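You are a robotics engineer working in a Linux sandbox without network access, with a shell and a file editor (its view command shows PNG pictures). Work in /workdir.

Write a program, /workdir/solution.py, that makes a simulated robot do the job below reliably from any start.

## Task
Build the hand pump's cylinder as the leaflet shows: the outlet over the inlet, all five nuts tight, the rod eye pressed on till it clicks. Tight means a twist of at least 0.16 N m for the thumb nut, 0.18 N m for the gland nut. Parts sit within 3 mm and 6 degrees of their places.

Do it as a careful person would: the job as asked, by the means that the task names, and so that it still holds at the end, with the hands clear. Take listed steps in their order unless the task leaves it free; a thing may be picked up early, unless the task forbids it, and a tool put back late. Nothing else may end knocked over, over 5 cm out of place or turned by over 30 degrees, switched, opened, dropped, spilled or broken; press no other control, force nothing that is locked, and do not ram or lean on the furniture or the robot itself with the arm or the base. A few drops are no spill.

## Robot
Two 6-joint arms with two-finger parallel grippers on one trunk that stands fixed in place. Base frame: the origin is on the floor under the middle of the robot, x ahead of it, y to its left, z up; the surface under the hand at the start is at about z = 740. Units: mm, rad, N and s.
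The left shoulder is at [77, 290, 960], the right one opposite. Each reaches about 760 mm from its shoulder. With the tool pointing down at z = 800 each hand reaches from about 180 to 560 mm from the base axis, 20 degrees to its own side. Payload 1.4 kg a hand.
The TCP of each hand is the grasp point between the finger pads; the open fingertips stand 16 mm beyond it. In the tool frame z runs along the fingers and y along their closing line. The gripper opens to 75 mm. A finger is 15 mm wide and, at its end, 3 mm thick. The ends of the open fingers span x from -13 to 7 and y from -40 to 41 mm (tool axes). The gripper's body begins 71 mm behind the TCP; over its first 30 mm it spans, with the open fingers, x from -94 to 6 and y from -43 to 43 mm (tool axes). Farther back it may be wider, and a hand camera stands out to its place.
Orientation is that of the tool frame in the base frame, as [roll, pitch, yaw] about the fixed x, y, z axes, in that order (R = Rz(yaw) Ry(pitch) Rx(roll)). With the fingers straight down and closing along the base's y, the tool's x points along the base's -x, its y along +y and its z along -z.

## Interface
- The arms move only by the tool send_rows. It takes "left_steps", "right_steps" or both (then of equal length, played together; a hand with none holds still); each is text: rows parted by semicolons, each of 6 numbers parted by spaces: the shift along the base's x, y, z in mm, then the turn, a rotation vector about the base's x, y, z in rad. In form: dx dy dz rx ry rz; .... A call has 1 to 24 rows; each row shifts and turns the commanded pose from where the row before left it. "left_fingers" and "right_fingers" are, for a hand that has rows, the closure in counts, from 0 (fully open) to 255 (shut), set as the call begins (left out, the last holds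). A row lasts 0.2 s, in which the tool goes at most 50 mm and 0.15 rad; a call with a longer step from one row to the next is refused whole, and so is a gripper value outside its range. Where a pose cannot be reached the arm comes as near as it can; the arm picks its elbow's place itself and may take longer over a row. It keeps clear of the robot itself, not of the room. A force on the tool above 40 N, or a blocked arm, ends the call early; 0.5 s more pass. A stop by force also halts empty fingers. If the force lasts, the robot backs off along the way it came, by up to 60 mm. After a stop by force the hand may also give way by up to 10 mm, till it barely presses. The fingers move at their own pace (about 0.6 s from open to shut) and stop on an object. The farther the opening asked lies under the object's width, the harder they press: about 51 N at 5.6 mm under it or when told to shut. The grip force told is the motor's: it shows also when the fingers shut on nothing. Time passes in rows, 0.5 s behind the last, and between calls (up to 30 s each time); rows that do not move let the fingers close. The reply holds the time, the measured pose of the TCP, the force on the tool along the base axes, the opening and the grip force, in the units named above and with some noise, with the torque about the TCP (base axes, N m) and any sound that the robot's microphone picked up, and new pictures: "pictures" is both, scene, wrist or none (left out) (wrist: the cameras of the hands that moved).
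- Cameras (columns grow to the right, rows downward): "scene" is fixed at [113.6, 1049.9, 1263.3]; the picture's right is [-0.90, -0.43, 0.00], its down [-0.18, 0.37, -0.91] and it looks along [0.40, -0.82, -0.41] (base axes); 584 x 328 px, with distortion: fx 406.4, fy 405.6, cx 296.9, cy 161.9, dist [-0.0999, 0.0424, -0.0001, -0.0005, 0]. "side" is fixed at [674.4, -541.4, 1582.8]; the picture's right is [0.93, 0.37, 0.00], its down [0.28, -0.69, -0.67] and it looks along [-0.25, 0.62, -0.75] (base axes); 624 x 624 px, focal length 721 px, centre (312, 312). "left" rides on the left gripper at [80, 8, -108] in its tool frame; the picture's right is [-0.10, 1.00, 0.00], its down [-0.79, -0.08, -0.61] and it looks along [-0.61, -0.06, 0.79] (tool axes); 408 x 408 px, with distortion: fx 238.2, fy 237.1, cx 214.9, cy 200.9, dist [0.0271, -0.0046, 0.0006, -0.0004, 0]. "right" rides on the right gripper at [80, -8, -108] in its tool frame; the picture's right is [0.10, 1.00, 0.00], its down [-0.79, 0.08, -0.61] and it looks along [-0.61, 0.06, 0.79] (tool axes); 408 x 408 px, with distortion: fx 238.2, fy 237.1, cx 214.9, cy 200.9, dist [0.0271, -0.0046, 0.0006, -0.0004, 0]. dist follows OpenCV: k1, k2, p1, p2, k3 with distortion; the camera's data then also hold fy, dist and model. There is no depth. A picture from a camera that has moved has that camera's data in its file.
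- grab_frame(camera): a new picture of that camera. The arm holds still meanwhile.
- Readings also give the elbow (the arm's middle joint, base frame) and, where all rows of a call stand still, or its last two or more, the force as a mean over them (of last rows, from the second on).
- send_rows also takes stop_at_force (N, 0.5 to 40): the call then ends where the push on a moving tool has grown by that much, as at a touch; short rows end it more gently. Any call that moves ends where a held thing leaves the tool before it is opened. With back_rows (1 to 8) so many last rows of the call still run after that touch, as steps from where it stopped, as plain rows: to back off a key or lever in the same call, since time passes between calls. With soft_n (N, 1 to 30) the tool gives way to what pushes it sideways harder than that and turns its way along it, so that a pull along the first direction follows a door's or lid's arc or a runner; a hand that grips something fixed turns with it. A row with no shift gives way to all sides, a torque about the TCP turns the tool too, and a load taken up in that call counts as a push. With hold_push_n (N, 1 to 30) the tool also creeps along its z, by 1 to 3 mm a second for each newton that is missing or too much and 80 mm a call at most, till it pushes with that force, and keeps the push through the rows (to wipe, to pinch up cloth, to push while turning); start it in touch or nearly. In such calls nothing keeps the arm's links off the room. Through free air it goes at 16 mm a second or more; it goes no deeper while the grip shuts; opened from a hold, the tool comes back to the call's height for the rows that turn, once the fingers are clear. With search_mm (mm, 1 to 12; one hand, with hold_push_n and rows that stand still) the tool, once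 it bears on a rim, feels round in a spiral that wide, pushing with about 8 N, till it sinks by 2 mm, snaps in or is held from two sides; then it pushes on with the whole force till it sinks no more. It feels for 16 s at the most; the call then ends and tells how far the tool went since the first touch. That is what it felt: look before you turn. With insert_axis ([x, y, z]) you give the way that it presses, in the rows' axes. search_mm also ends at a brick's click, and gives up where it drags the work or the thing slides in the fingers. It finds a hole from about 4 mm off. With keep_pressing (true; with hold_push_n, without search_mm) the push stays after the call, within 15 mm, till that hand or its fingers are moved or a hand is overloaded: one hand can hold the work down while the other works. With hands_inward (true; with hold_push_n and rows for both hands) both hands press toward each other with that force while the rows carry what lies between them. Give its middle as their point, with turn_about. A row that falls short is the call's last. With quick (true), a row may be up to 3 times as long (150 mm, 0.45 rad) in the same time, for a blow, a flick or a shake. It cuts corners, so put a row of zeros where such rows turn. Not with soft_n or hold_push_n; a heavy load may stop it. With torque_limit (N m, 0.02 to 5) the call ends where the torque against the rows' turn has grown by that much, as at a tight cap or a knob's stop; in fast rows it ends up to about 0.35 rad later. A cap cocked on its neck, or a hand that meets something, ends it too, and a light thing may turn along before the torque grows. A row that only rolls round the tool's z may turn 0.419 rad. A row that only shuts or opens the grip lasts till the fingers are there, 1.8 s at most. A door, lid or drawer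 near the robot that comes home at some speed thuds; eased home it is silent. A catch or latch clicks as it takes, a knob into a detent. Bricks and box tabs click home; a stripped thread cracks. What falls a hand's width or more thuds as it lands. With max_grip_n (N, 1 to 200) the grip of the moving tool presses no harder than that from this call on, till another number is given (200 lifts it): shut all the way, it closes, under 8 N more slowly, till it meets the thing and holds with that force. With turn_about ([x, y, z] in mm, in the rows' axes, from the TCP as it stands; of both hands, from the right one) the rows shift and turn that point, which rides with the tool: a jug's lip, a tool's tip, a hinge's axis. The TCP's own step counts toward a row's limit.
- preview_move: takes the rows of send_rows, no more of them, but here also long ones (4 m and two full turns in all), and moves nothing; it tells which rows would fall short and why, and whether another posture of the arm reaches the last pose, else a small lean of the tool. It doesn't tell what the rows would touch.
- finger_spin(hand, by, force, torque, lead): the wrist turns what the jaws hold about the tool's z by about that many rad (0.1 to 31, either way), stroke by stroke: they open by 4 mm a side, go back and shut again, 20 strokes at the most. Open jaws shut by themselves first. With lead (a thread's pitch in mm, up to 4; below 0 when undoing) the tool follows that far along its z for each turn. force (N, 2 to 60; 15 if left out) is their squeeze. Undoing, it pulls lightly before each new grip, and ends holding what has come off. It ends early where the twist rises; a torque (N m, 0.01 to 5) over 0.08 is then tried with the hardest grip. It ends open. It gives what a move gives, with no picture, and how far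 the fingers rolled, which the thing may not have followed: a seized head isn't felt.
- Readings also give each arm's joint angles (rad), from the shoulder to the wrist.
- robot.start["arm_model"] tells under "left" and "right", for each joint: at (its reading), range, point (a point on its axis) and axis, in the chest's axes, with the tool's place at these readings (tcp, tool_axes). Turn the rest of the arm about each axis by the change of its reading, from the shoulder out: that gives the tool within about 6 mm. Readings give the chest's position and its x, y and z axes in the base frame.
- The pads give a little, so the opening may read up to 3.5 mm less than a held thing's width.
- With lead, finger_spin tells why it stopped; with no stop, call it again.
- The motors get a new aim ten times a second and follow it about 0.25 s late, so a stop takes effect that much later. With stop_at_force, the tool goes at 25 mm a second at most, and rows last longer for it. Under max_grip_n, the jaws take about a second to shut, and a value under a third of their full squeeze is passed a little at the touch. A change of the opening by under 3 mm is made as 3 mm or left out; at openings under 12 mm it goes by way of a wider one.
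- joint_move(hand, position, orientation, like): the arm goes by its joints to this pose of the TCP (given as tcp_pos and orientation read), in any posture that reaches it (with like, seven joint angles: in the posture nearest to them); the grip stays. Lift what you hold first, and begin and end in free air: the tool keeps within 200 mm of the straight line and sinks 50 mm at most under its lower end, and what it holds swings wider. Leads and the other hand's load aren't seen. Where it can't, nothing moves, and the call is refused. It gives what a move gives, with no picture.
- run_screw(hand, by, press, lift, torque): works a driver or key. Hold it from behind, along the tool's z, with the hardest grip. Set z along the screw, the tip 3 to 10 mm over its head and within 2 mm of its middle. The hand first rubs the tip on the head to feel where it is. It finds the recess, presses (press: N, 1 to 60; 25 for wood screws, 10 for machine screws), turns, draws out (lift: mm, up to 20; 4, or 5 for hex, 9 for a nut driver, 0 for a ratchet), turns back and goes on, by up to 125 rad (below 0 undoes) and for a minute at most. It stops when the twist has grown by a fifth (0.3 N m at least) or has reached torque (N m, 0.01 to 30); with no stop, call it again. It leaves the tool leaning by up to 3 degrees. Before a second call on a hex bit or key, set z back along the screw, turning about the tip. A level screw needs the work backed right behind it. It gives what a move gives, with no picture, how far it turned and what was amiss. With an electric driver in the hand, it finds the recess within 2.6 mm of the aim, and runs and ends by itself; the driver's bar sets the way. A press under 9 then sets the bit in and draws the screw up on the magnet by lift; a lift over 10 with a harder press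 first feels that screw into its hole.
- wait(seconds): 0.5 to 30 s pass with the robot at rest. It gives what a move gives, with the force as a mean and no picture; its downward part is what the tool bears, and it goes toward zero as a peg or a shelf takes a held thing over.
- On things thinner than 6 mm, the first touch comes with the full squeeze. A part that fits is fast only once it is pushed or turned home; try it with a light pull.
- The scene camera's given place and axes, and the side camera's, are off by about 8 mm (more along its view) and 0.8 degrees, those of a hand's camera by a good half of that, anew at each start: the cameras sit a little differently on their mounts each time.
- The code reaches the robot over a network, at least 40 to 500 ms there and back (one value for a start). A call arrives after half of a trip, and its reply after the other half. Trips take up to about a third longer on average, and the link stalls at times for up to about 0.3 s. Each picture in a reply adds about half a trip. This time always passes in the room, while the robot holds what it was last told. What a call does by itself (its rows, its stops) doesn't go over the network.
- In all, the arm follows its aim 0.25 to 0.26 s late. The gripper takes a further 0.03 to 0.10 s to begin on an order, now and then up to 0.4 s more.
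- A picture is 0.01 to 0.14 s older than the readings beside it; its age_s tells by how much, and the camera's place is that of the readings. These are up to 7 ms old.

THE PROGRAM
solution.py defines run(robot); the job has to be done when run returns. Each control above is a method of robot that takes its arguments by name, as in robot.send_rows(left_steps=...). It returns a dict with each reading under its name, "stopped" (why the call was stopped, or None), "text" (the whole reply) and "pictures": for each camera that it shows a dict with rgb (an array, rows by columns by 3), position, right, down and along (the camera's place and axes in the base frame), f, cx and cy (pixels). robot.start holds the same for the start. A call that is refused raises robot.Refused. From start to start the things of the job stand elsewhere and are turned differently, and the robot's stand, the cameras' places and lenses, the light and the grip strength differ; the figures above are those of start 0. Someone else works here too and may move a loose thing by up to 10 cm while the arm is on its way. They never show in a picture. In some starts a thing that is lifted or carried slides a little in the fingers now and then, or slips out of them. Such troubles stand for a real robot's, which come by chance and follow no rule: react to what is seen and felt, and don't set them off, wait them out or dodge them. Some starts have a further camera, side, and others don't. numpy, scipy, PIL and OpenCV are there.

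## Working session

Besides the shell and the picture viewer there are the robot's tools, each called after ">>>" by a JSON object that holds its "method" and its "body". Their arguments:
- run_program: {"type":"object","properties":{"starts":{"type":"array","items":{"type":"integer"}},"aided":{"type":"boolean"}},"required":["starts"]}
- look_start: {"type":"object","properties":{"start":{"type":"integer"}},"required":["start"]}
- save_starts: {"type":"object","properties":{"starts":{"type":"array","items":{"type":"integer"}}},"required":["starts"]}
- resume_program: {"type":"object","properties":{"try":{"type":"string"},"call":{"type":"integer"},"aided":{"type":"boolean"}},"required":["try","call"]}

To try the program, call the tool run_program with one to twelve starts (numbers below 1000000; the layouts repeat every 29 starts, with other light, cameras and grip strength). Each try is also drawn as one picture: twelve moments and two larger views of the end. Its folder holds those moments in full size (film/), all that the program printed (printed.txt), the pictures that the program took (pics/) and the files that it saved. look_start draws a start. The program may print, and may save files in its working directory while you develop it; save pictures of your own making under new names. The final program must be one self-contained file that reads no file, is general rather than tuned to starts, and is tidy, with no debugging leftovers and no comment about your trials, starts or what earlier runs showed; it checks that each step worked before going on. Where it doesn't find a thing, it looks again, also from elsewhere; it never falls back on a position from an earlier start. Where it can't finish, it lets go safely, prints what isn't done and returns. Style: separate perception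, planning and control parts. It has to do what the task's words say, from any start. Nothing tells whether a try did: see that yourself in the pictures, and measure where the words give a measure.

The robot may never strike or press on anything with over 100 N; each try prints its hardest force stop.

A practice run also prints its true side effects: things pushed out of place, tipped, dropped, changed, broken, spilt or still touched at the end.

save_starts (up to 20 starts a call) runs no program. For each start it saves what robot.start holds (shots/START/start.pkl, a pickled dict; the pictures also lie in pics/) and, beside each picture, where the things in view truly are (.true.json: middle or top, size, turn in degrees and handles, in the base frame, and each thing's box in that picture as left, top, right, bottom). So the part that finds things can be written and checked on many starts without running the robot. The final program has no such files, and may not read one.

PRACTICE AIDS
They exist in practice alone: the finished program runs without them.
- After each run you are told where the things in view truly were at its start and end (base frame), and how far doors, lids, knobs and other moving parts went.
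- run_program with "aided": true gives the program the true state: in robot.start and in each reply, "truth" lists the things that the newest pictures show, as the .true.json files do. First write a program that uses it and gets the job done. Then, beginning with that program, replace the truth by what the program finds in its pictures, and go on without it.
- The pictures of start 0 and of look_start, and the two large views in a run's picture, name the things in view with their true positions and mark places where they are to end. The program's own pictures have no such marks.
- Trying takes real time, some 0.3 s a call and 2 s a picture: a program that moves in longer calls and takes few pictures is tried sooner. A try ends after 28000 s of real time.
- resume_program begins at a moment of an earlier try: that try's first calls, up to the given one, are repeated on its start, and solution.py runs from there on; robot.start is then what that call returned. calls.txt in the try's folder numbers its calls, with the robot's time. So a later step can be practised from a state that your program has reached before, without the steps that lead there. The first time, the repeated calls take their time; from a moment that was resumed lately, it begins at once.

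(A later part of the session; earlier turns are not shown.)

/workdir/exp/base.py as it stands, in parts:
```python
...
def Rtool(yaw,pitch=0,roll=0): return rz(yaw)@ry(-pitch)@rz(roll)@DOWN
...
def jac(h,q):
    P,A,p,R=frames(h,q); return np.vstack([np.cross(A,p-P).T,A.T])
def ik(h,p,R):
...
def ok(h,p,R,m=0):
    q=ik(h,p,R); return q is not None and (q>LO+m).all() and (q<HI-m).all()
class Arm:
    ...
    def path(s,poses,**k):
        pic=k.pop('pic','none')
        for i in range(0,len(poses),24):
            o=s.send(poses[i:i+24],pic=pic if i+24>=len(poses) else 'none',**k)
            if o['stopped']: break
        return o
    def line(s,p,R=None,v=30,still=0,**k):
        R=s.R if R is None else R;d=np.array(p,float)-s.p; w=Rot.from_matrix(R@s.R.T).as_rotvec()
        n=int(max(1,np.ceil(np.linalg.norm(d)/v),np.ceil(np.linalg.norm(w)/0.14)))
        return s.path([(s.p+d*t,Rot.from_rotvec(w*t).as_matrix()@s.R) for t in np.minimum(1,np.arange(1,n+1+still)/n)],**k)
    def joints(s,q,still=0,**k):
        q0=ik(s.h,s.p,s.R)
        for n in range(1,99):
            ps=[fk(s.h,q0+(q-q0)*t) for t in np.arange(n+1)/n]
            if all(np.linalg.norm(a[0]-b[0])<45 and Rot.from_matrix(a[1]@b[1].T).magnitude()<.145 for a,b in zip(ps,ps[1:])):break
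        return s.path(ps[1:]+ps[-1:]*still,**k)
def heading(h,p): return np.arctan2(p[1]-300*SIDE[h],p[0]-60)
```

```bash
cd /workdir; ls runs/004_start0 | head; python3 - <<'E'
import sys; sys.path.insert(0,'exp')
from base import *
from PIL import Image
np.set_printoptions(precision=1,suppress=True,linewidth=170)
for st in [0,4]:
  d=pickle.load(open(f'runs/004_start{st}/log.pkl','rb'))
  prev={}
  for e in d['log'][:16]:
    h=e['h'];o=e['o'];q=np.delete(o[h+'_joint angles'],2);qc=ik(h,e['p'],e['R'])
    J=jac(h,q);tau=J.T@np.r_[np.array(o[h+'_force'])/1000,o[h+'_wrist_torque']]
    print(h[0],np.sign(qc-prev.get(h,qc)).astype(int),(qc-q)*1000,(tau).round(2).tolist(),np.array(o[h+'_tcp_pos'])-e['p']);prev[h]=qc
d=pickle.load(open(f'runs/004_start0/log.pkl','rb'))
ims=[p['rgb'] for e in d['log'] for p in e['o']['pictures'].values()]
W=np.zeros((408*4,408*5,3),np.uint8)
for i in range(20): W[(i//5)*408:(i//5+1)*408,(i%5)*408:(i%5+1)*408]=ims[i*2+1]
Image.fromarray(W).save('v/a.png')
E
```

```text
calls.txt
film
film.png
log.pkl
pics
printed.txt
solution.py
r [0 0 0 0 0 0] [ -4.    2.4  -2.5   1.9  -8.4 -11.2] [-0.21, -0.24, -0.48, -0.24, 0.01, 0.03] [ 0.4  0.4 -0.3]
l [0 0 0 0 0 0] [  8.  -19.3  17.7 -10.8  -8.3  -6.1] [-0.03, -0.26, -1.08, -0.74, 0.12, -0.1] [ 3.9  0.8 -0.7]
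l [-1  1 -1  1  1  1] [-6.8  6.  -5.9  6.2 14.5  9.6] [-0.18, 0.32, 0.89, 0.55, -0.12, 0.05] [-2.4 -3.7 -0.9]
l [-1 -1  1 -1 -1  1] [ -8.3 -18.6  17.8  -8.   -9.1   5.6] [0.21, -0.29, -0.67, -0.32, -0.01, -0.04] [ 2.7 -1.7  0.6]
l [-1  1  1 -1  1 -1] [-11.6   4.3  15.8 -17.9  15.  -19.2] [0.23, -0.06, -0.23, -0.09, -0.11, 0.01] [-1.9 -5.2  3.8]
l [-1 -1 -1  1 -1  1] [-10.4 -13.5 -16.7   9.1 -10.2  10.5] [0.22, 0.27, 0.29, -0.04, -0.16, 0.01] [-0.7 -0.7 -6.6]
l [-1  1 -1 -1 -1 -1] [  4.6  20.4 -20.8 -10.   -8.   -3.3] [-0.22, 0.02, 0.38, 0.37, 0.13, 0.07] [-8.2  2.7  1.2]
l [-1  1 -1  1 -1  1] [  0.4  13.2 -10.7  10.2  -7.2  20.6] [0.19, 0.21, 0.88, 0.74, -0.1, 0.06] [0.1 2.1 2.7]
l [-1 -1  1 -1  1  1] [ -8.3 -24.1  16.7 -10.7   8.9  12.4] [0.11, -0.09, -0.68, -0.53, -0.1, 0.01] [ 2.5 -2.8 -2.2]
l [ 1  1 -1  1  1  1] [ -4.   17.2 -24.6  17.3   8.1   8.8] [0.08, 0.25, 0.67, 0.46, -0.05, -0.04] [-1.7 -2.6 -1.3]
l [ 1  1 -1 -1 -1 -1] [  1.3   2.6   1.4 -18.9 -10.5 -10.5] [-0.27, 0.18, 0.81, 0.69, 0.12, 0.01] [-3.2  2.9  0.9]
l [ 1 -1  1 -1  1 -1] [  0.5 -26.7  31.1 -21.1  13.  -15.9] [0.03, -0.03, -0.4, -0.31, -0.03, 0.01] [ 2.2 -3.8  0.9]
l [ 1  1 -1  1  1 -1] [  4.2   9.8 -11.4   9.3  15.7 -12.1] [-0.35, 0.26, 0.85, 0.65, 0.02, 0.06] [-1.7 -0.8 -0. ]
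l [ 1 -1  1 -1 -1 -1] [ -2.6 -18.   14.8  -6.9 -15.8 -20.5] [-0.27, -0.39, -0.9, -0.44, 0.16, -0.0] [ 1.8 -0.7 -1.2]
l [-1 -1  1  1  1  1] [-10.7 -18.8  19.5   5.6  11.   14.3] [0.2, -0.17, -0.77, -0.56, -0.14, 0.07] [ 2.1 -7.   0.5]
l [-1 -1  1 -1 -1 -1] [  0.3 -13.6  15.9 -12.3  -2.2  -6.7] [0.08, -0.29, -0.86, -0.46, -0.09, 0.13] [ 0.7 -0.6  0.9]
r [0 0 0 0 0 0] [-4.  -0.8  0.3 -0.9 -1.4 -0.6] [-0.09, -0.02, -0.27, -0.21, 0.03, -0.01] [0.7 0.8 0.2]
l [0 0 0 0 0 0] [  5.  -14.3   8.7  -8.8  -5.3  -4.1] [0.16, -0.19, -0.83, -0.56, -0.02, -0.07] [ 1.8  1.3 -1.3]
l [-1  1 -1  1  1  1] [  0.2  19.  -21.9  13.2  14.5  12.6] [-0.26, 0.36, 1.01, 0.57, -0.09, 0.1] [-3.1 -0.1 -1. ]
l [-1 -1  1 -1 -1  1] [-1.3 -7.6  7.8  6.  -9.1 12.6] [-0.04, -0.21, -0.55, -0.3, 0.15, -0.09] [ 4.  -0.4  0.5]
l [-1  1  1 -1  1 -1] [ -2.6   7.3  10.8 -14.9  13.   -7.2] [0.05, -0.18, -0.2, -0.02, -0.01, 0.01] [-2.  -2.5  3.5]
l [-1 -1 -1  1 -1  1] [ -3.4 -11.5 -15.7  13.1 -10.2  10.5] [0.26, 0.04, 0.24, 0.14, -0.2, 0.04] [ 0.7  0.7 -6.1]
l [-1  1 -1 -1 -1 -1] [ -3.4  11.4 -19.8 -10.   -9.   -8.3] [0.14, 0.25, 0.59, 0.38, -0.14, 0.06] [-7.3 -0.1 -1.5]
l [-1  1 -1  1 -1  1] [ -2.6  13.2 -15.7  11.2  -6.2  13.6] [-0.11, 0.51, 1.09, 0.72, -0.0, 0.05] [-0.5  0.1  1. ]
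l [-1 -1  1 -1  1  1] [ -4.3 -19.1  14.7   5.3   4.9  10.4] [-0.21, -0.24, -0.84, -0.57, 0.05, 0.04] [ 5.4 -0.2 -1.2]
l [ 1  1 -1  1  1  1] [ -1.    9.2 -16.6  12.3   8.1   4.8] [0.31, 0.3, 0.67, 0.38, -0.16, -0.02] [-0.6 -1.3 -1.1]
l [ 1  1 -1 -1 -1 -1] [ -0.7  18.6 -21.6  -9.9  -5.5  -7.5] [-0.05, 0.37, 1.02, 0.76, 0.09, -0.08] [-7.1  3.   0.3]
l [ 1 -1  1 -1  1 -1] [  4.5 -12.7   8.1  -9.1   8.  -10.9] [-0.25, -0.21, -0.85, -0.57, 0.15, 0.01] [-0.4 -0.2 -1.1]
l [ 1  1 -1  1  1 -1] [  2.2  13.8 -20.4  10.3  10.7  -9.1] [-0.18, -0.07, 0.75, 0.79, -0.03, 0.07] [-2.5  0.4 -0.3]
l [ 1 -1  1 -1 -1 -1] [  2.4  -8.    7.8  -8.9 -11.8  -9.5] [-0.01, -0.17, -0.57, -0.33, 0.04, 0.01] [ 1.2  1.9 -0.3]
l [-1 -1  1  1  1  1] [ -3.7 -11.8   8.5  11.6  13.   13.3] [0.16, -0.23, -0.77, -0.49, -0.12, 0.08] [ 2.1 -5.  -0.1]
l [-1 -1  1 -1 -1 -1] [ -3.7 -12.6   8.9  -8.3  -4.2  -7.7] [0.06, -0.26, -0.9, -0.49, -0.07, 0.07] [-0.1 -0.6 -0.3]
```

View /workdir/v/a.png

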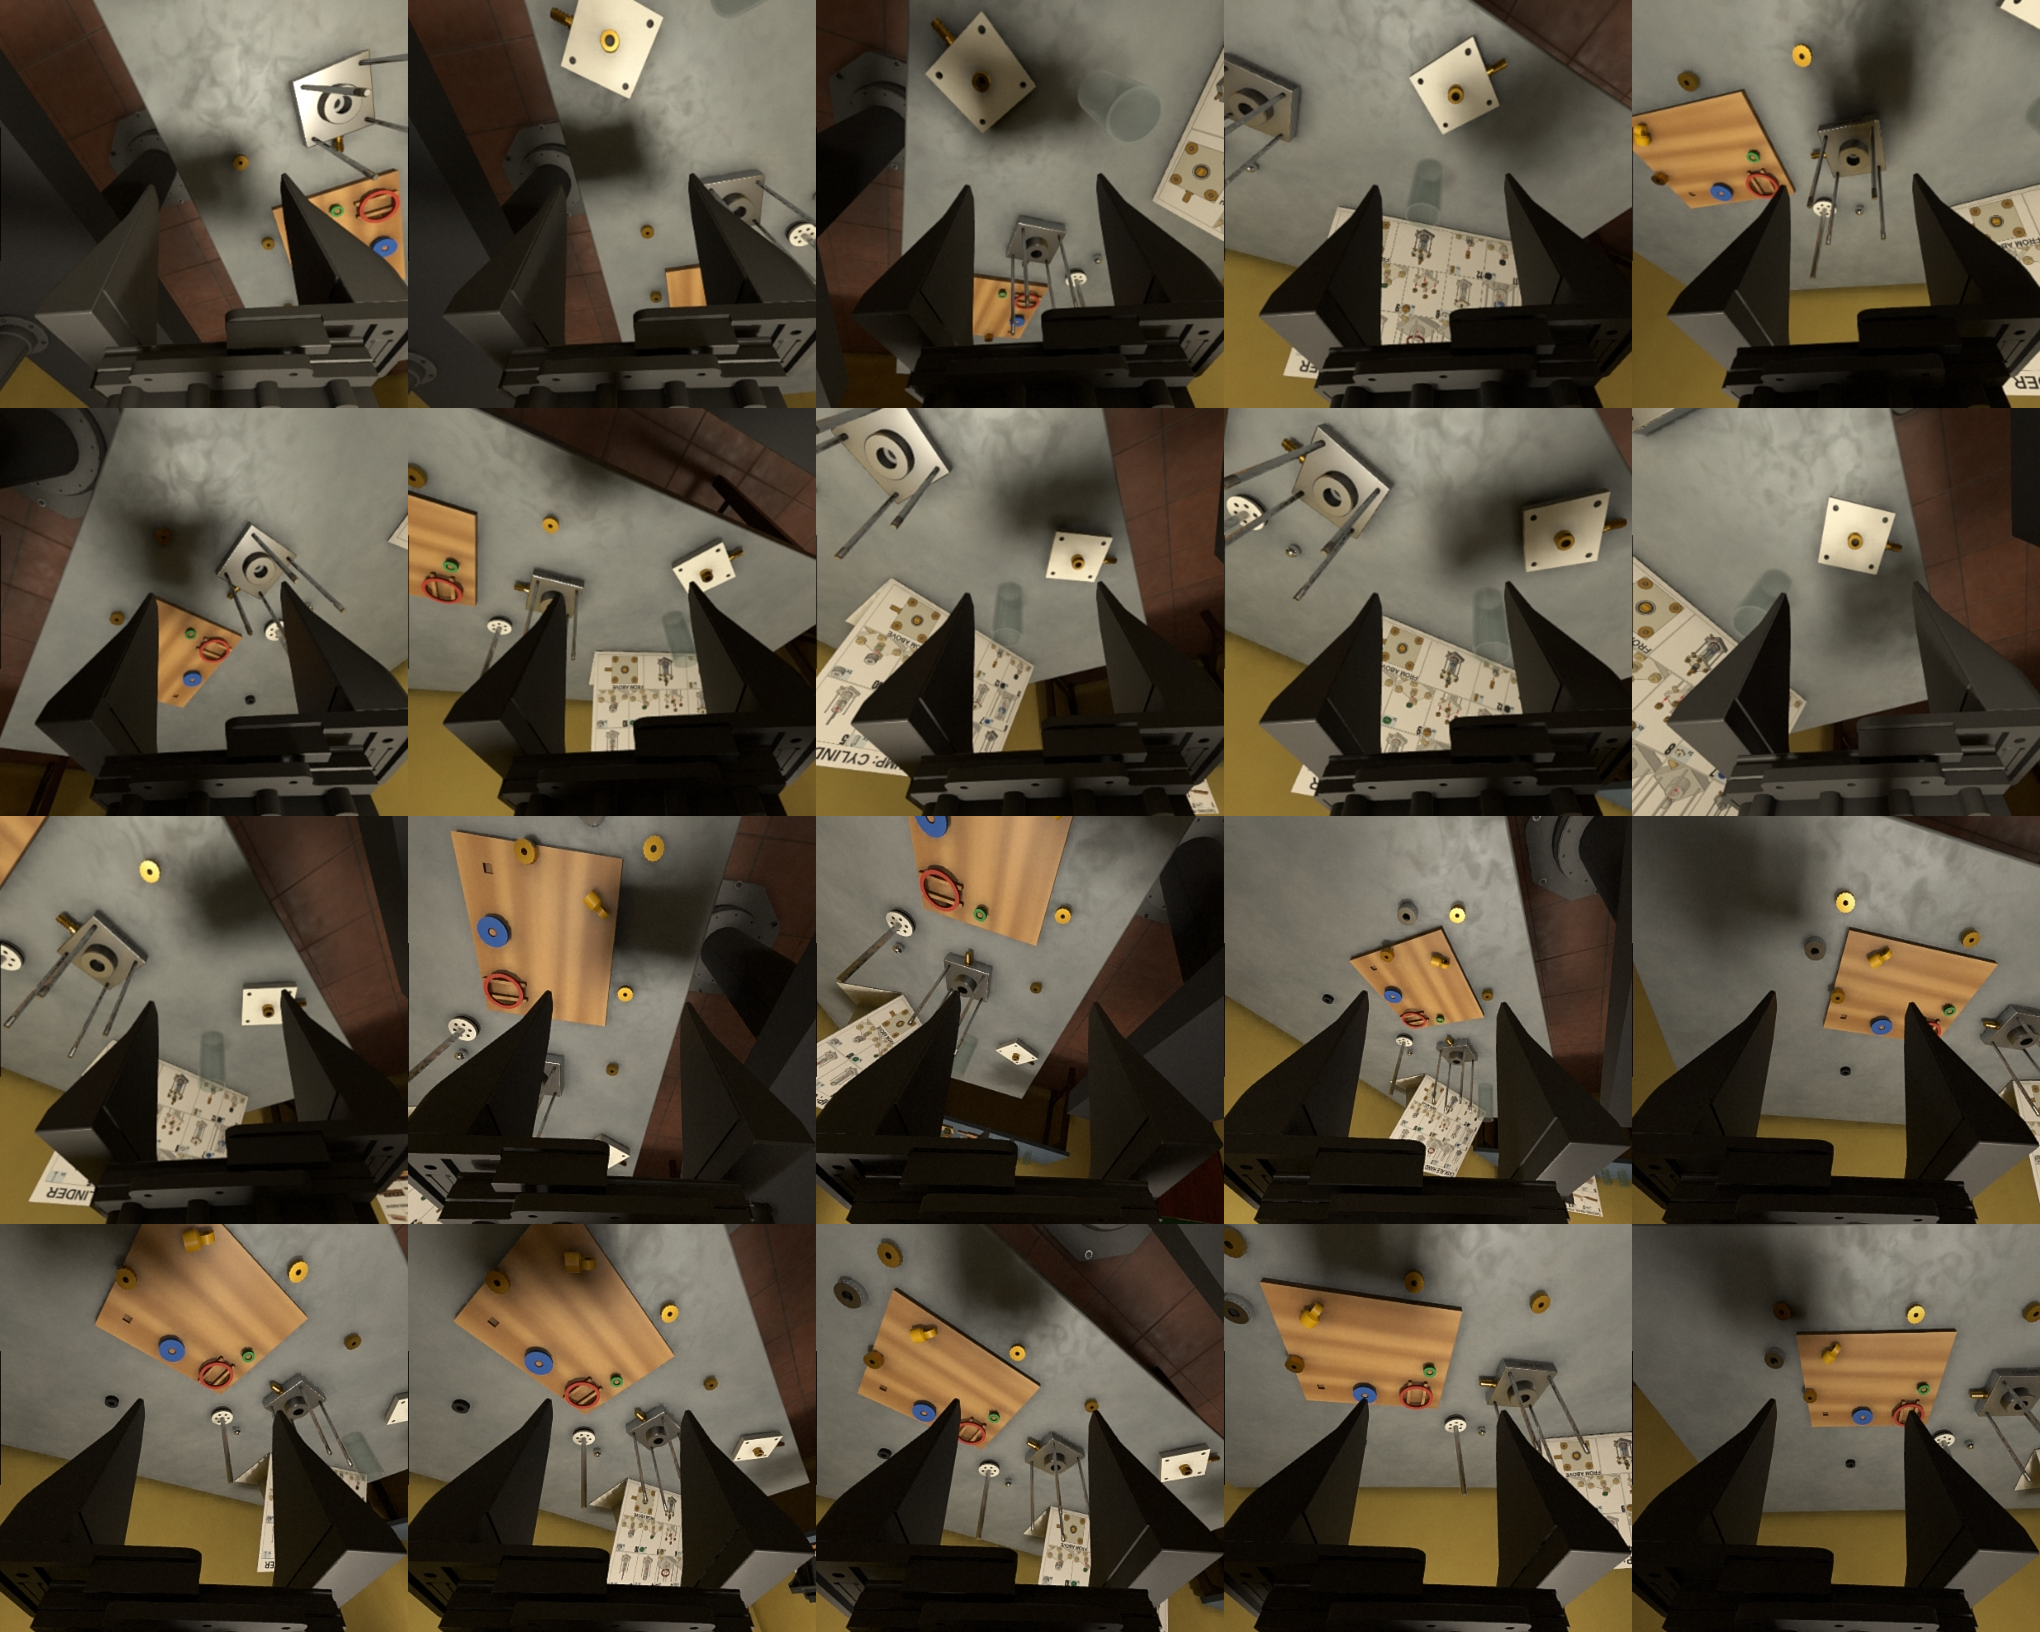

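```bash
cd /workdir; cat > exp/vis.py <<'E'
from base import *
import cv2
from PIL import Image
class Cam:
    def __init__(s,pic):
        s.rgb=pic['rgb'];s.p=np.array(pic['position'],float)
        U,_,V=np.linalg.svd(np.array([pic['right'],pic['down'],pic['along']]).T);s.R=U@V
        s.f=np.array([pic['f'],pic.get('fy',pic['f'])]);s.c=np.array([pic['cx'],pic['cy']]);s.d=np.array(pic.get('dist',np.zeros(5)))
    def pc(s,X):
        x,y=X[...,0]/X[...,2],X[...,1]/X[...,2];r=np.minimum(x*x+y*y,4);k1,k2,p1,p2,k3=s.d;g=1+r*(k1+r*(k2+r*k3))
        return np.stack([x*g+2*p1*x*y+p2*(r+2*x*x),y*g+p1*(r+2*y*y)+2*p2*x*y],-1)*s.f+s.c
    def proj(s,X,p=None,R=None):
        return s.pc((np.asarray(X,float)-(s.p if p is None else p))@(s.R if R is None else R))
    def ray(s,uv):
        K=np.array([[s.f[0],0,s.c[0]],[0,s.f[1],s.c[1]],[0,0,1]])
        n=cv2.undistortPoints(np.asarray(uv,float).reshape(-1,1,2),K,s.d).reshape(-1,2)
        return np.c_[n,np.ones(len(n))]@s.R.T
    def hit(s,uv,z):
        d=s.ray(uv);return s.p+d*((z-s.p[2])/d[:,2])[:,None]
def circ(c,r,z,n=24):
    a=np.arange(n)*2*np.pi/n;return np.c_[c[0]+r*np.cos(a),c[1]+r*np.sin(a),np.full(n,z)]
def sheet(ims,cols,name='v/a.png'):
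    h=max(i.shape[0] for i in ims);w=max(i.shape[1] for i in ims);W=np.zeros((h*((len(ims)+cols-1)//cols),w*cols,3),np.uint8)
    for i,im in enumerate(ims): W[(i//cols)*h:(i//cols)*h+im.shape[0],(i%cols)*w:(i%cols)*w+im.shape[1]]=im
    Image.fromarray(W).save(name)
E
python3 - <<'E'
import sys; sys.path.insert(0,'exp')
from vis import *
d=pickle.load(open(f'runs/004_start0/log.pkl','rb'))
tr=d['start']['truth']
pics=[p for e in d['log'] for p in e['o']['pictures'].values()]
ims=[]
for p in pics[1::8]:
    c=Cam(p);im=c.rgb.copy()
    for t in tr:
        if t['name'] in('parts board','cylinder foot','cylinder head','pump leaflet'):continue
        z=t['foot_top_z'][1] if t['name']!='pump piston' else 754
        X=circ(t['centre'],t['size'][0]/2,z)
        if ((X-c.p)@c.R)[:,2].min()<30: continue
        cv2.polylines(im,[(c.proj(X)*16).astype(np.int32)],True,(255,0,255),1,cv2.LINE_AA,4)
    ims.append(im)
sheet(ims,3)
E
```

```text
(no output)
```

View /workdir/v/a.png

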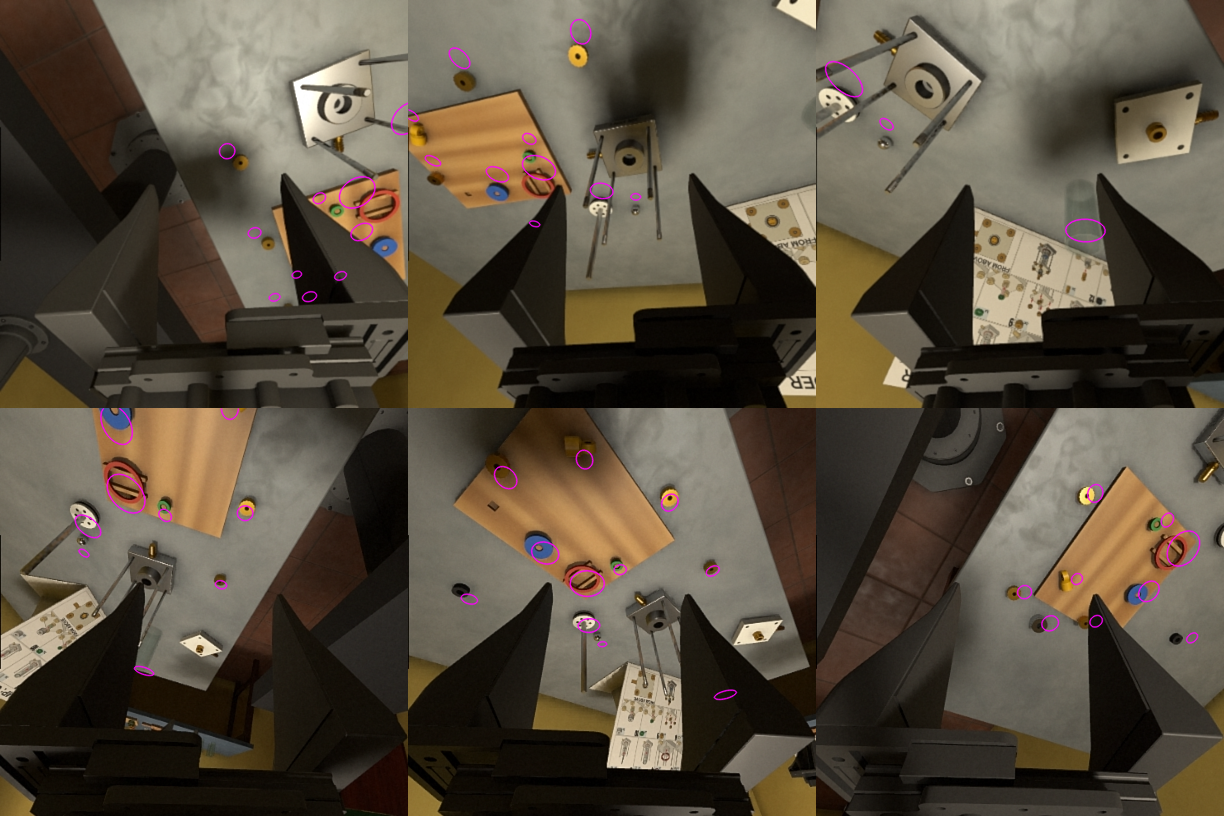

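```bash
cd /workdir; python3 - <<'E'
import sys; sys.path.insert(0,'exp')
from vis import *
ims=[]
for st,idx in [(0,(3,8,9)),(6,(3,8,9))]:
  d=pickle.load(open(f'runs/004_start{st}/log.pkl','rb'))
  pics=[p for e in d['log'] for p in e['o']['pictures'].values()]
  for i in idx:
    c=Cam(pics[i])
    gx,gy=np.meshgrid(np.arange(200,680,1.2),np.arange(-20,460,1.2))
    X=np.stack([gx,gy,gx*0+740],-1);uv=c.proj(X).astype(np.float32)
    g=np.log(c.rgb.astype(np.float32).mean(2)+4)
    o=cv2.remap(g,uv[...,0],uv[...,1],cv2.INTER_LINEAR)
    h=cv2.GaussianBlur(o,(0,0),1.2)-cv2.GaussianBlur(o,(0,0),6)
    ims.append(np.repeat(np.clip(128+h*2500,0,255).astype(np.uint8)[...,None],3,2))
sheet(ims,3)
E
```

```text
(no output)
```

View /workdir/v/a.png

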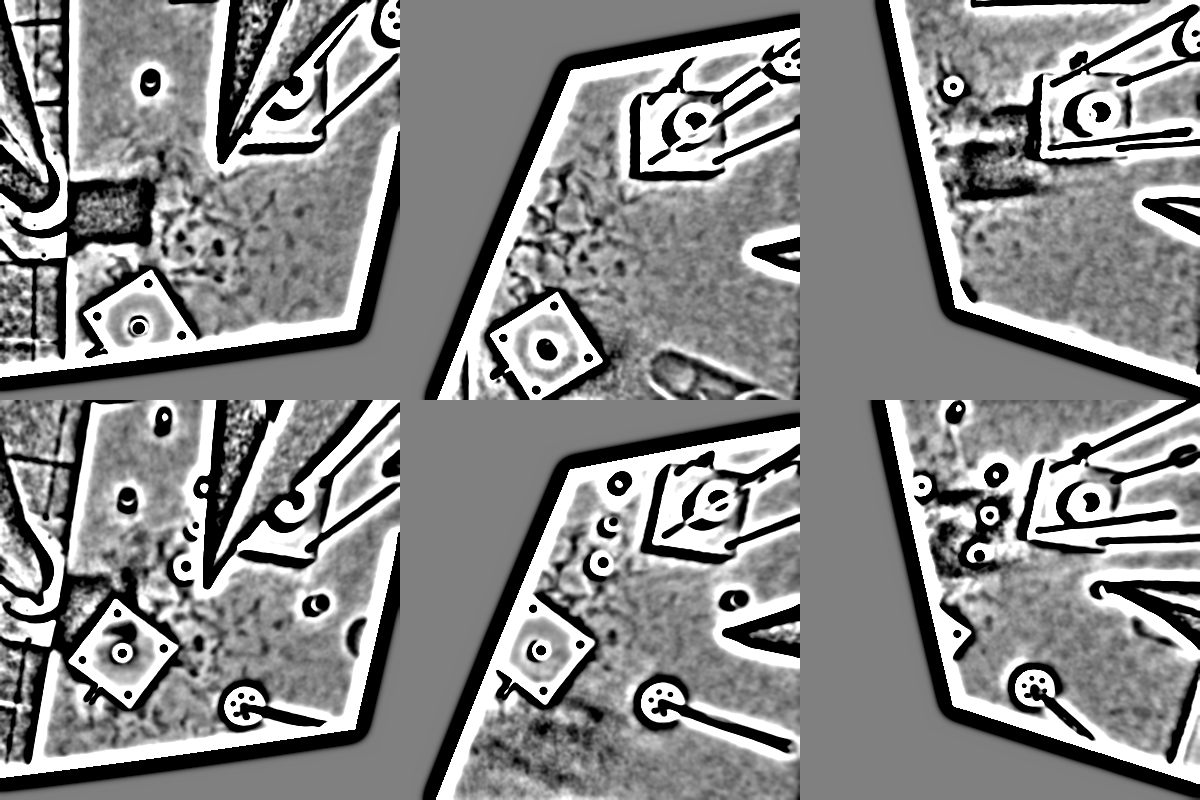

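```bash
cd /workdir; cat > exp/close.py <<'E'
def camto(h,X,yaw,pitch,dist,up=0.25):
    R=Rtool(yaw,pitch);al=R@np.array([-.61,0,.79]);dn=R@np.array([-.79,0,-.61])
    d=al-up*dn;d/=np.linalg.norm(d)
    return np.array(X)-d*dist-R@[80,0,-108],R
def run(robot):
    log=[];L=Arm(robot,'left',log);Rr=Arm(robot,'right',log)
    def go(A,p,R,tag,**k):
        if not ok(A.h,p,R): print('no',tag,p,ik(A.h,p,R));return
        A.joints(ik(A.h,p,R),still=2,pic='wrist',tag=tag,**k)
    def look(A,X,yaw,pitch,dist,tag,up=.25):
        p,R=camto(A.h,X,heading(A.h,X)+yaw,pitch,dist,up);go(A,p,R,tag)
    qr=ik('right',Rr.p,Rr.R);ql=ik('left',L.p,L.R)
    for c in (60,120,180,220,255,0):
        L.line(L.p,still=4,fingers=c,pic='wrist',tag='open');Rr.line(Rr.p,still=4,fingers=c,pic='wrist',tag='open')
    go(L,np.array([320,90,900.]),Rtool(0),'x')
    go(Rr,np.array([330,-60,960.]),Rtool(1.57,1.2),'grip')
    for y,c in((0,0),(-1.57,0),(-1.57,255),(-.8,255),(0,255),(.8,200),(-2.3,200)):
        if ok('left',[320,90,900.],Rtool(y)):
            L.joints(ik('left',[320,90,900.],Rtool(y)),still=3,fingers=c,tag='pose')
            Rr.line(Rr.p,pic='wrist',tag='grip'); log[-1]['side']=robot.grab_frame(camera='side')['pictures']['side']
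    L.joints(ql,fingers=0);Rr.joints(qr)
    look(Rr,[345,-239,750],0,0,170,'nut');look(Rr,[415,-265,750],0,0,170,'gnut');look(Rr,[415,-265,750],0,.4,170,'gnut')
    look(Rr,[401,-175,760],0,0,160,'eye');look(Rr,[401,-175,760],.9,.2,160,'eye');look(Rr,[401,-175,760],-1.2,.2,160,'eye')
    look(Rr,[482,-219,760],0,.4,160,'nut');look(Rr,[532,-127,762],0,.3,160,'disc');look(Rr,[471,-27,762],-.3,.3,160,'gseal')
    look(Rr,[531,-42,762],-.3,.4,180,'seal');look(Rr,[706,-151,745],0,.5,260,'buffer',0)
    Rr.line(Rr.p+[-60,0,100]);Rr.joints(qr);qr[0]=-.3;Rr.joints(qr)
    look(L,[338,382,760],0,0,200,'head');look(L,[338,382,760],-1,.3,200,'head');look(L,[338,382,760],1,.5,200,'head')
    go(L,np.array([380,300,930.]),Rtool(0,.2),'up')
    go(L,np.array([420,400,900.]),Rtool(0,.3),'barrel');go(L,np.array([420,400,870.]),Rtool(0,.9),'barrel')
    go(L,np.array([380,300,950.]),Rtool(0,.2),'up')
    go(L,np.array([470,130,950.]),Rtool(-.4,.1),'foot');go(L,np.array([530,110,950.]),Rtool(-.4,.3),'foot');go(L,np.array([570,70,950.]),Rtool(-.4,.5),'piston')
    go(L,np.array([400,180,950.]),Rtool(-.4,.5),'foot')
    go(L,np.array([410,150,880.]),Rtool(-.4,.9),'foot');go(L,np.array([400,177,815.]),Rtool(-.35,1.05),'foot',fingers=110)
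    L.line([470,152,810],v=10,still=2,pic='wrist',tag='in')
    L.line(L.p,still=5,fingers=255,pic='wrist',tag='shut');print(L.w,L.F,L.mp)
    for i in range(5):
        L.line(L.p+[-20,8,0],v=5,still=2,pic='wrist',tag='drag');print(L.w,L.F,L.T,L.mp,L.p,[t for t in L.o['truth'] if 'foot' in t['name']])
    for i in range(4):
        L.line(L.p+[0,0,10],v=5,still=2,pic='wrist',tag='lift');print(L.w,L.F,L.T,L.mp,L.p,[t for t in L.o['truth'] if 'foot' in t['name']])
    L.line(L.p+[0,0,-40],v=5,still=2)
    L.line(L.p,still=5,fingers=110);L.line(L.p+[-60,20,30],pic='both')
    pickle.dump(dict(log=log,start=robot.start),open('log.pkl','wb'))
E
cat exp/base.py exp/close.py > solution.py
```

```text
(no output)
```

>>> {"method": "run_program", "body": {"starts": [0], "aided": true}}

```text
start 0: the program ran to its end; ended at 158 s after 78 calls; force stops 0; side effects: pump foot is still touched; picture: runs/005_start0/film.png
truly, at the start (base frame, mm): valve ball middle [638.0, 112.0, 749.0], turned -70.0 degrees; barrel seal middle [531.0, -42.0, 762.0], turned 0.0 degrees; clear barrel middle [494.0, 402.0, 797.0], turned -146.0 degrees; pump piston middle [616.0, 47.0, 821.0], turned -174.0 degrees; valve disc middle [532.0, -127.0, 762.0], turned 0.0 degrees; cylinder head middle [338.0, 382.0, 757.0], turned 146.0 degrees; gland seal middle [471.0, -27.0, 762.0], turned 0.0 degrees; rubber buffer middle [706.0, -151.0, 745.0], turned 75.0 degrees; thumb nut middle [353.0, -60.0, 747.0], turned -4.0 degrees; thumb nut middle [345.0, -239.0, 747.0], turned -176.0 degrees; thumb nut middle [482.0, -219.0, 759.0], turned 160.0 degrees; thumb nut middle [357.0, 100.0, 747.0], turned -175.0 degrees; gland nut middle [415.0, -265.0, 748.0], turned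 58.0 degrees; rod eye middle [401.0, -175.0, 761.0], turned 140.0 degrees; cylinder foot middle [494.0, 121.0, 824.0], turned -90.0 degrees; parts board middle [472.0, -112.0, 752.0], turned -90.0 degrees
truly, at the end (base frame, mm): valve ball middle [638.0, 112.0, 749.0], turned -70.0 degrees; barrel seal middle [531.0, -42.0, 762.0], turned 0.0 degrees; clear barrel middle [494.0, 402.0, 797.0], turned -146.0 degrees; pump piston middle [616.0, 47.0, 821.0], turned -174.0 degrees; valve disc middle [532.0, -127.0, 762.0], turned 0.0 degrees; cylinder head middle [338.0, 382.0, 757.0], turned 146.0 degrees; gland seal middle [471.0, -27.0, 762.0], turned 0.0 degrees; rubber buffer middle [706.0, -151.0, 745.0], turned 75.0 degrees; thumb nut middle [353.0, -60.0, 747.0], turned -4.0 degrees; thumb nut middle [353.0, -181.0, 747.0], turned -176.0 degrees; thumb nut middle [482.0, -219.0, 759.0], turned 160.0 degrees; thumb nut middle [357.0, 100.0, 747.0], turned -175.0 degrees; gland nut middle [415.0, -265.0, 748.0], turned 58.0 degrees; rod eye middle [401.0, -175.0, 761.0], turned 140.0 degrees; cylinder foot middle [398.0, 181.0, 824.0], turned -95.0 degrees; parts board middle [472.0, -112.0, 752.0], turned -90.0 degrees
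no foot [470. 130. 950.] [ 0.39  0.85  0.72  1.47  1.57 -0.01]
3.0 [-3.54  2.66  2.95] [480.4 152.9 829.9]
3.0 [ 5.97 -3.01 -0.04] [-0.43 -0.76  0.11] [470.1 152.8 829.5] [450. 160. 810.] [{'name': 'cylinder foot', 'centre': [495.0, 121.0, 827.0], 'size': [115.0, 90.0, 168.0], 'yaw': -88.0, 'tilt': 4, 'foot_top_z': [740.0, 914.0]}]
3.0 [ 6.11 -3.36 -0.4 ] [-0.42 -0.82  0.06] [450.1 157.8 829.2] [430. 168. 810.] [{'name': 'cylinder foot', 'centre': [478.0, 127.0, 826.0], 'size': [115.0, 90.0, 168.0], 'yaw': -84.0, 'tilt': 3, 'foot_top_z': [740.0, 913.0]}]
3.2 [ 6.39 -2.99 -0.91] [-0.42 -0.78  0.08] [428.8 164.2 828.8] [410. 176. 810.] [{'name': 'cylinder foot', 'centre': [459.0, 135.0, 826.0], 'size': [115.0, 90.0, 168.0], 'yaw': -82.0, 'tilt': 2, 'foot_top_z': [740.0, 912.0]}]
3.2 [ 6.06 -3.54 -0.63] [-0.38 -0.75  0.08] [409.8 170.4 828.1] [390. 184. 810.] [{'name': 'cylinder foot', 'centre': [442.0, 142.0, 825.0], 'size': [115.0, 90.0, 168.0], 'yaw': -80.0, 'tilt': 2, 'foot_top_z': [739.0, 911.0]}]
3.2 [ 5.32 -3.57 -0.51] [-0.42 -0.76  0.06] [388.  179.2 828.5] [370. 192. 810.] [{'name': 'cylinder foot', 'centre': [421.0, 151.0, 825.0], 'size': [115.0, 90.0, 168.0], 'yaw': -79.0, 'tilt': 2, 'foot_top_z': [739.0, 911.0]}]
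3.2 [ 5.06 -3.47 -2.17] [-0.37 -0.69  0.05] [383.4 182.6 831.2] [370. 192. 820.] [{'name': 'cylinder foot', 'centre': [416.0, 154.0, 827.0], 'size': [115.0, 90.0, 168.0], 'yaw': -79.0, 'tilt': 3, 'foot_top_z': [739.0, 914.0]}]
3.2 [ 4.97 -2.94 -6.88] [-0.31 -0.66  0.04] [376.5 185.1 834. ] [370. 192. 830.] [{'name': 'cylinder foot', 'centre': [410.0, 157.0, 828.0], 'size': [115.0, 90.0, 168.0], 'yaw': -78.0, 'tilt': 5, 'foot_top_z': [738.0, 918.0]}]
3.2 [ 4.65 -3.   -9.37] [-0.3  -0.57 -0.01] [370.  187.9 836.7] [370. 192. 840.] [{'name': 'cylinder foot', 'centre': [403.0, 160.0, 829.0], 'size': [115.0, 90.0, 168.0], 'yaw': -78.0, 'tilt': 7, 'foot_top_z': [737.0, 921.0]}]
3.2 [ 3.42 -2.14 -9.66] [-0.24 -0.57  0.  ] [363.8 190.4 838.9] [370. 192. 850.] [{'name': 'cylinder foot', 'centre': [397.0, 163.0, 830.0], 'size': [115.0, 90.0, 168.0], 'yaw': -77.0, 'tilt': 9, 'foot_top_z': [737.0, 924.0]}]
 ['left hand out of reach, approached as far as the arm can: row 3 (row 3: joint 3 at its end (1 is at the shoulder); short by 19.0 mm and 0.0 rad)']
```

```bash
cd /workdir; python3 - <<'E'
import sys; sys.path.insert(0,'exp')
from vis import *
d=pickle.load(open(f'runs/005_start0/log.pkl','rb'))
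L=[(i,e) for i,e in enumerate(d['log']) if e['o']['pictures']]
print([(i,e['tag']) for i,e in L])
for i,e in enumerate(d['log']):
    n=[t['centre'] for t in e['o']['truth'] if t['name']=='thumb nut' and t['centre'][1]<-150 and t['centre'][0]<400]
    if 25<i<45: print(i,e['tag'],n,np.array(e['o'][e['h']+'_tcp_pos']),e['p'],e['o'][e['h']+'_force'])
ims=[cv2.resize(((e['o']['pictures']['right']['rgb'][::-1,::-1]/255.)**.6*255).astype(np.uint8)[100:408,20:388],None,fx=1.4,fy=1.4,interpolation=cv2.INTER_CUBIC) for i,e in L if e['tag']=='grip']
sheet([ims[k] for k in (1,2,3,4,5,6)],3)
E
```

```text
[(0, 'open'), (1, 'open'), (2, 'open'), (3, 'open'), (4, 'open'), (5, 'open'), (6, 'open'), (7, 'open'), (8, 'open'), (9, 'open'), (10, 'open'), (11, 'open'), (12, 'x'), (13, 'grip'), (15, 'grip'), (17, 'grip'), (19, 'grip'), (21, 'grip'), (23, 'grip'), (25, 'grip'), (28, 'grip'), (31, 'nut'), (32, 'gnut'), (33, 'gnut'), (34, 'eye'), (35, 'eye'), (36, 'eye'), (37, 'nut'), (38, 'disc'), (39, 'gseal'), (40, 'seal'), (41, 'buffer'), (45, 'head'), (46, 'head'), (47, 'head'), (48, 'up'), (49, 'barrel'), (50, 'barrel'), (51, 'up'), (52, 'foot'), (53, 'piston'), (54, 'foot'), (55, 'foot'), (56, 'foot'), (57, 'in'), (58, 'shut'), (59, 'drag'), (60, 'drag'), (61, 'drag'), (62, 'drag'), (63, 'drag'), (64, 'lift'), (65, 'lift'), (66, 'lift'), (67, 'lift'), (70, '')]
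26 pose [[345.0, -239.0, 747.0]] [318.8  90.  896. ] [320.  90. 900.] [2.2, -2.1, 0.2]
27 pose [[345.0, -239.0, 747.0]] [318.8  90.  896. ] [320.  90. 900.] [1.9, -2.0, -0.6]
28 grip [[345.0, -239.0, 747.0]] [329.9 -58.8 955.1] [330. -60. 960.] [2.5, 0.0, -0.2]
29  [[345.0, -239.0, 747.0]] [302.5 136.1 961. ] [302.7 135.4 970.2] [-0.4, 0.3, -1.1]
30  [[345.0, -239.0, 747.0]] [ 300.2 -139.3  969. ] [ 300.5 -141.5  969.5] [-2.2, -1.7, -1.3]
31 nut [[353.0, -181.0, 747.0]] [ 354.4 -233.2  804.6] [ 356.58 -236.52  797.74] [0.3, -0.1, 0.6]
32 gnut [[353.0, -181.0, 747.0]] [ 426.2 -265.2  802.3] [ 426.78 -263.84  797.74] [-2.2, -0.2, 0.5]
33 gnut [[353.0, -181.0, 747.0]] [ 404.  -266.2  792.9] [ 407.35 -265.75  798.58] [2.3, 0.1, -0.3]
34 eye [[353.0, -181.0, 747.0]] [ 417.1 -168.9  804. ] [ 415.88 -169.55  798.58] [-2.0, -1.6, 0.2]
35 eye [[353.0, -181.0, 747.0]] [ 401.1 -171.8  795.7] [ 403.47 -167.53  800.96] [2.5, 0.0, 0.2]
36 eye [[353.0, -181.0, 747.0]] [ 405.3 -176.5  794.3] [ 406.2  -180.9   800.96] [1.5, 1.2, -1.3]
37 nut [[353.0, -181.0, 747.0]] [ 475.2 -218.5  804.1] [ 481.58 -219.08  801.7 ] [-2.5, 0.2, 0.1]
38 disc [[353.0, -181.0, 747.0]] [ 539.4 -124.8  810.2] [ 535.51 -125.71  803.54] [-3.3, -2.3, 0.3]
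39 gseal [[353.0, -181.0, 747.0]] [470.2 -24.1 796.4] [474.59 -25.94 803.54] [2.2, 1.5, -0.6]
40 seal [[353.0, -181.0, 747.0]] [505.5 -47.1 801.6] [516.36 -44.99 817.46] [-1.3, 0.3, -0.5]
41 buffer [[353.0, -181.0, 747.0]] [ 597.8 -177.1  806.5] [ 592.84 -177.1   792.99] [0.1, -0.5, 1.1]
42  [[353.0, -181.0, 747.0]] [ 543.  -176.5  889.1] [ 532.84 -177.1   892.99] [2.7, 0.0, 0.1]
43  [[353.0, -181.0, 747.0]] [ 308.3 -137.6  966.1] [ 300.5 -141.5  969.5] [1.2, 0.9, 0.9]
44  [[353.0, -181.0, 747.0]] [ 345.4 -365.2  966. ] [ 340.92 -363.61  969.5 ] [1.6, -1.5, 0.5]
```

View /workdir/v/a.png

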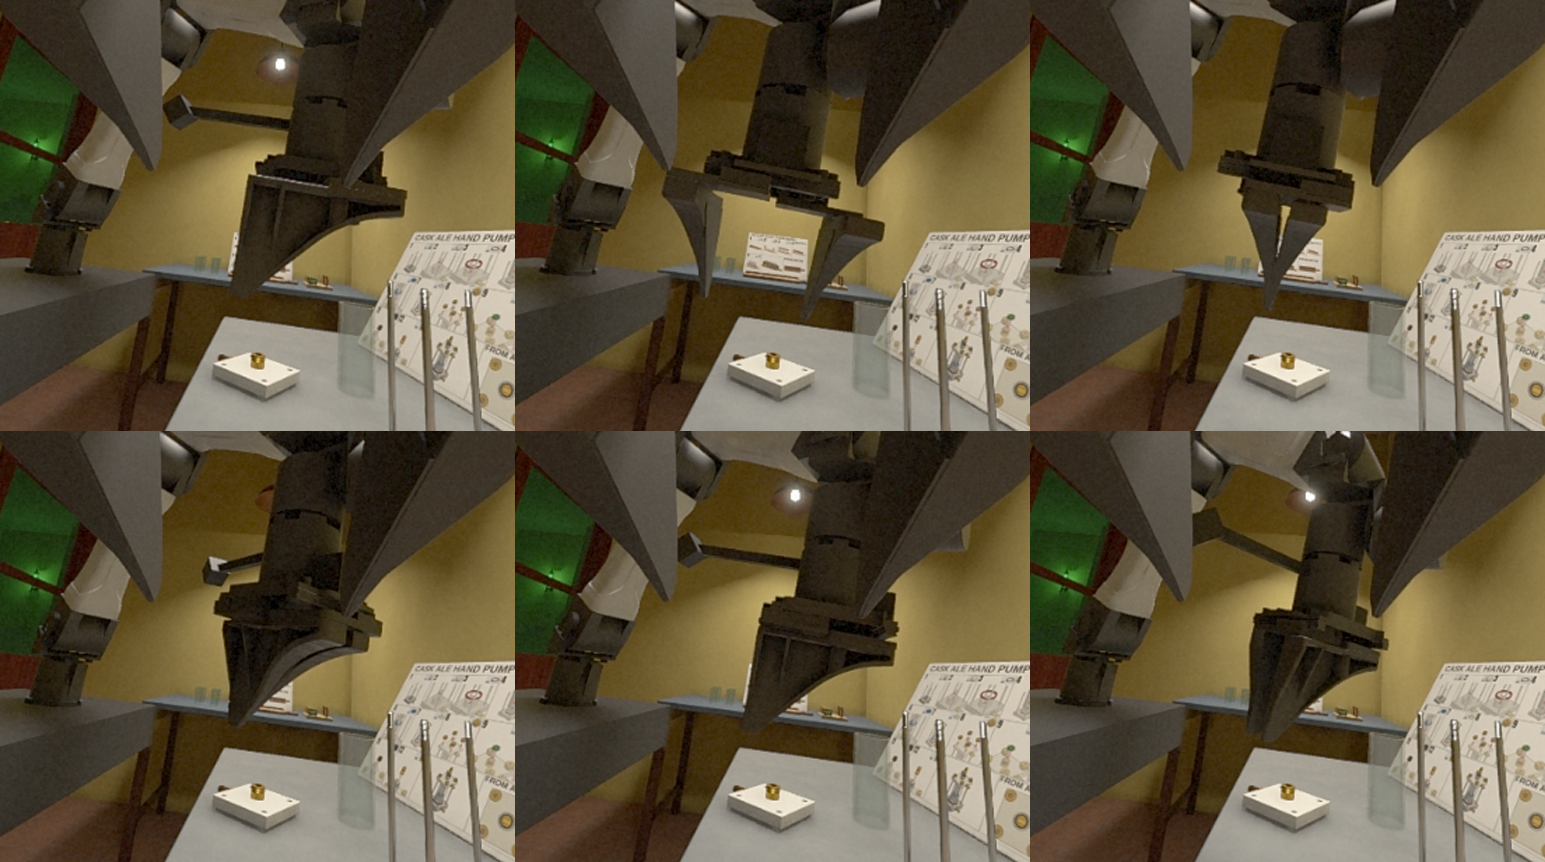

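```bash
cd /workdir; python3 - <<'E'
import sys; sys.path.insert(0,'exp')
from vis import *
d=pickle.load(open(f'runs/005_start0/log.pkl','rb'))
def im(i): return ((list(d['log'][i]['o']['pictures'].values())[0]['rgb'][::-1,::-1]/255.)**.75*255).astype(np.uint8)
sheet([im(i)[100:] for i in (31,32,33,34,35,36,37,38,39,40,45,46,47,49,50,52,53,54,55,56)],5)
E
```

```text
(no output)
```

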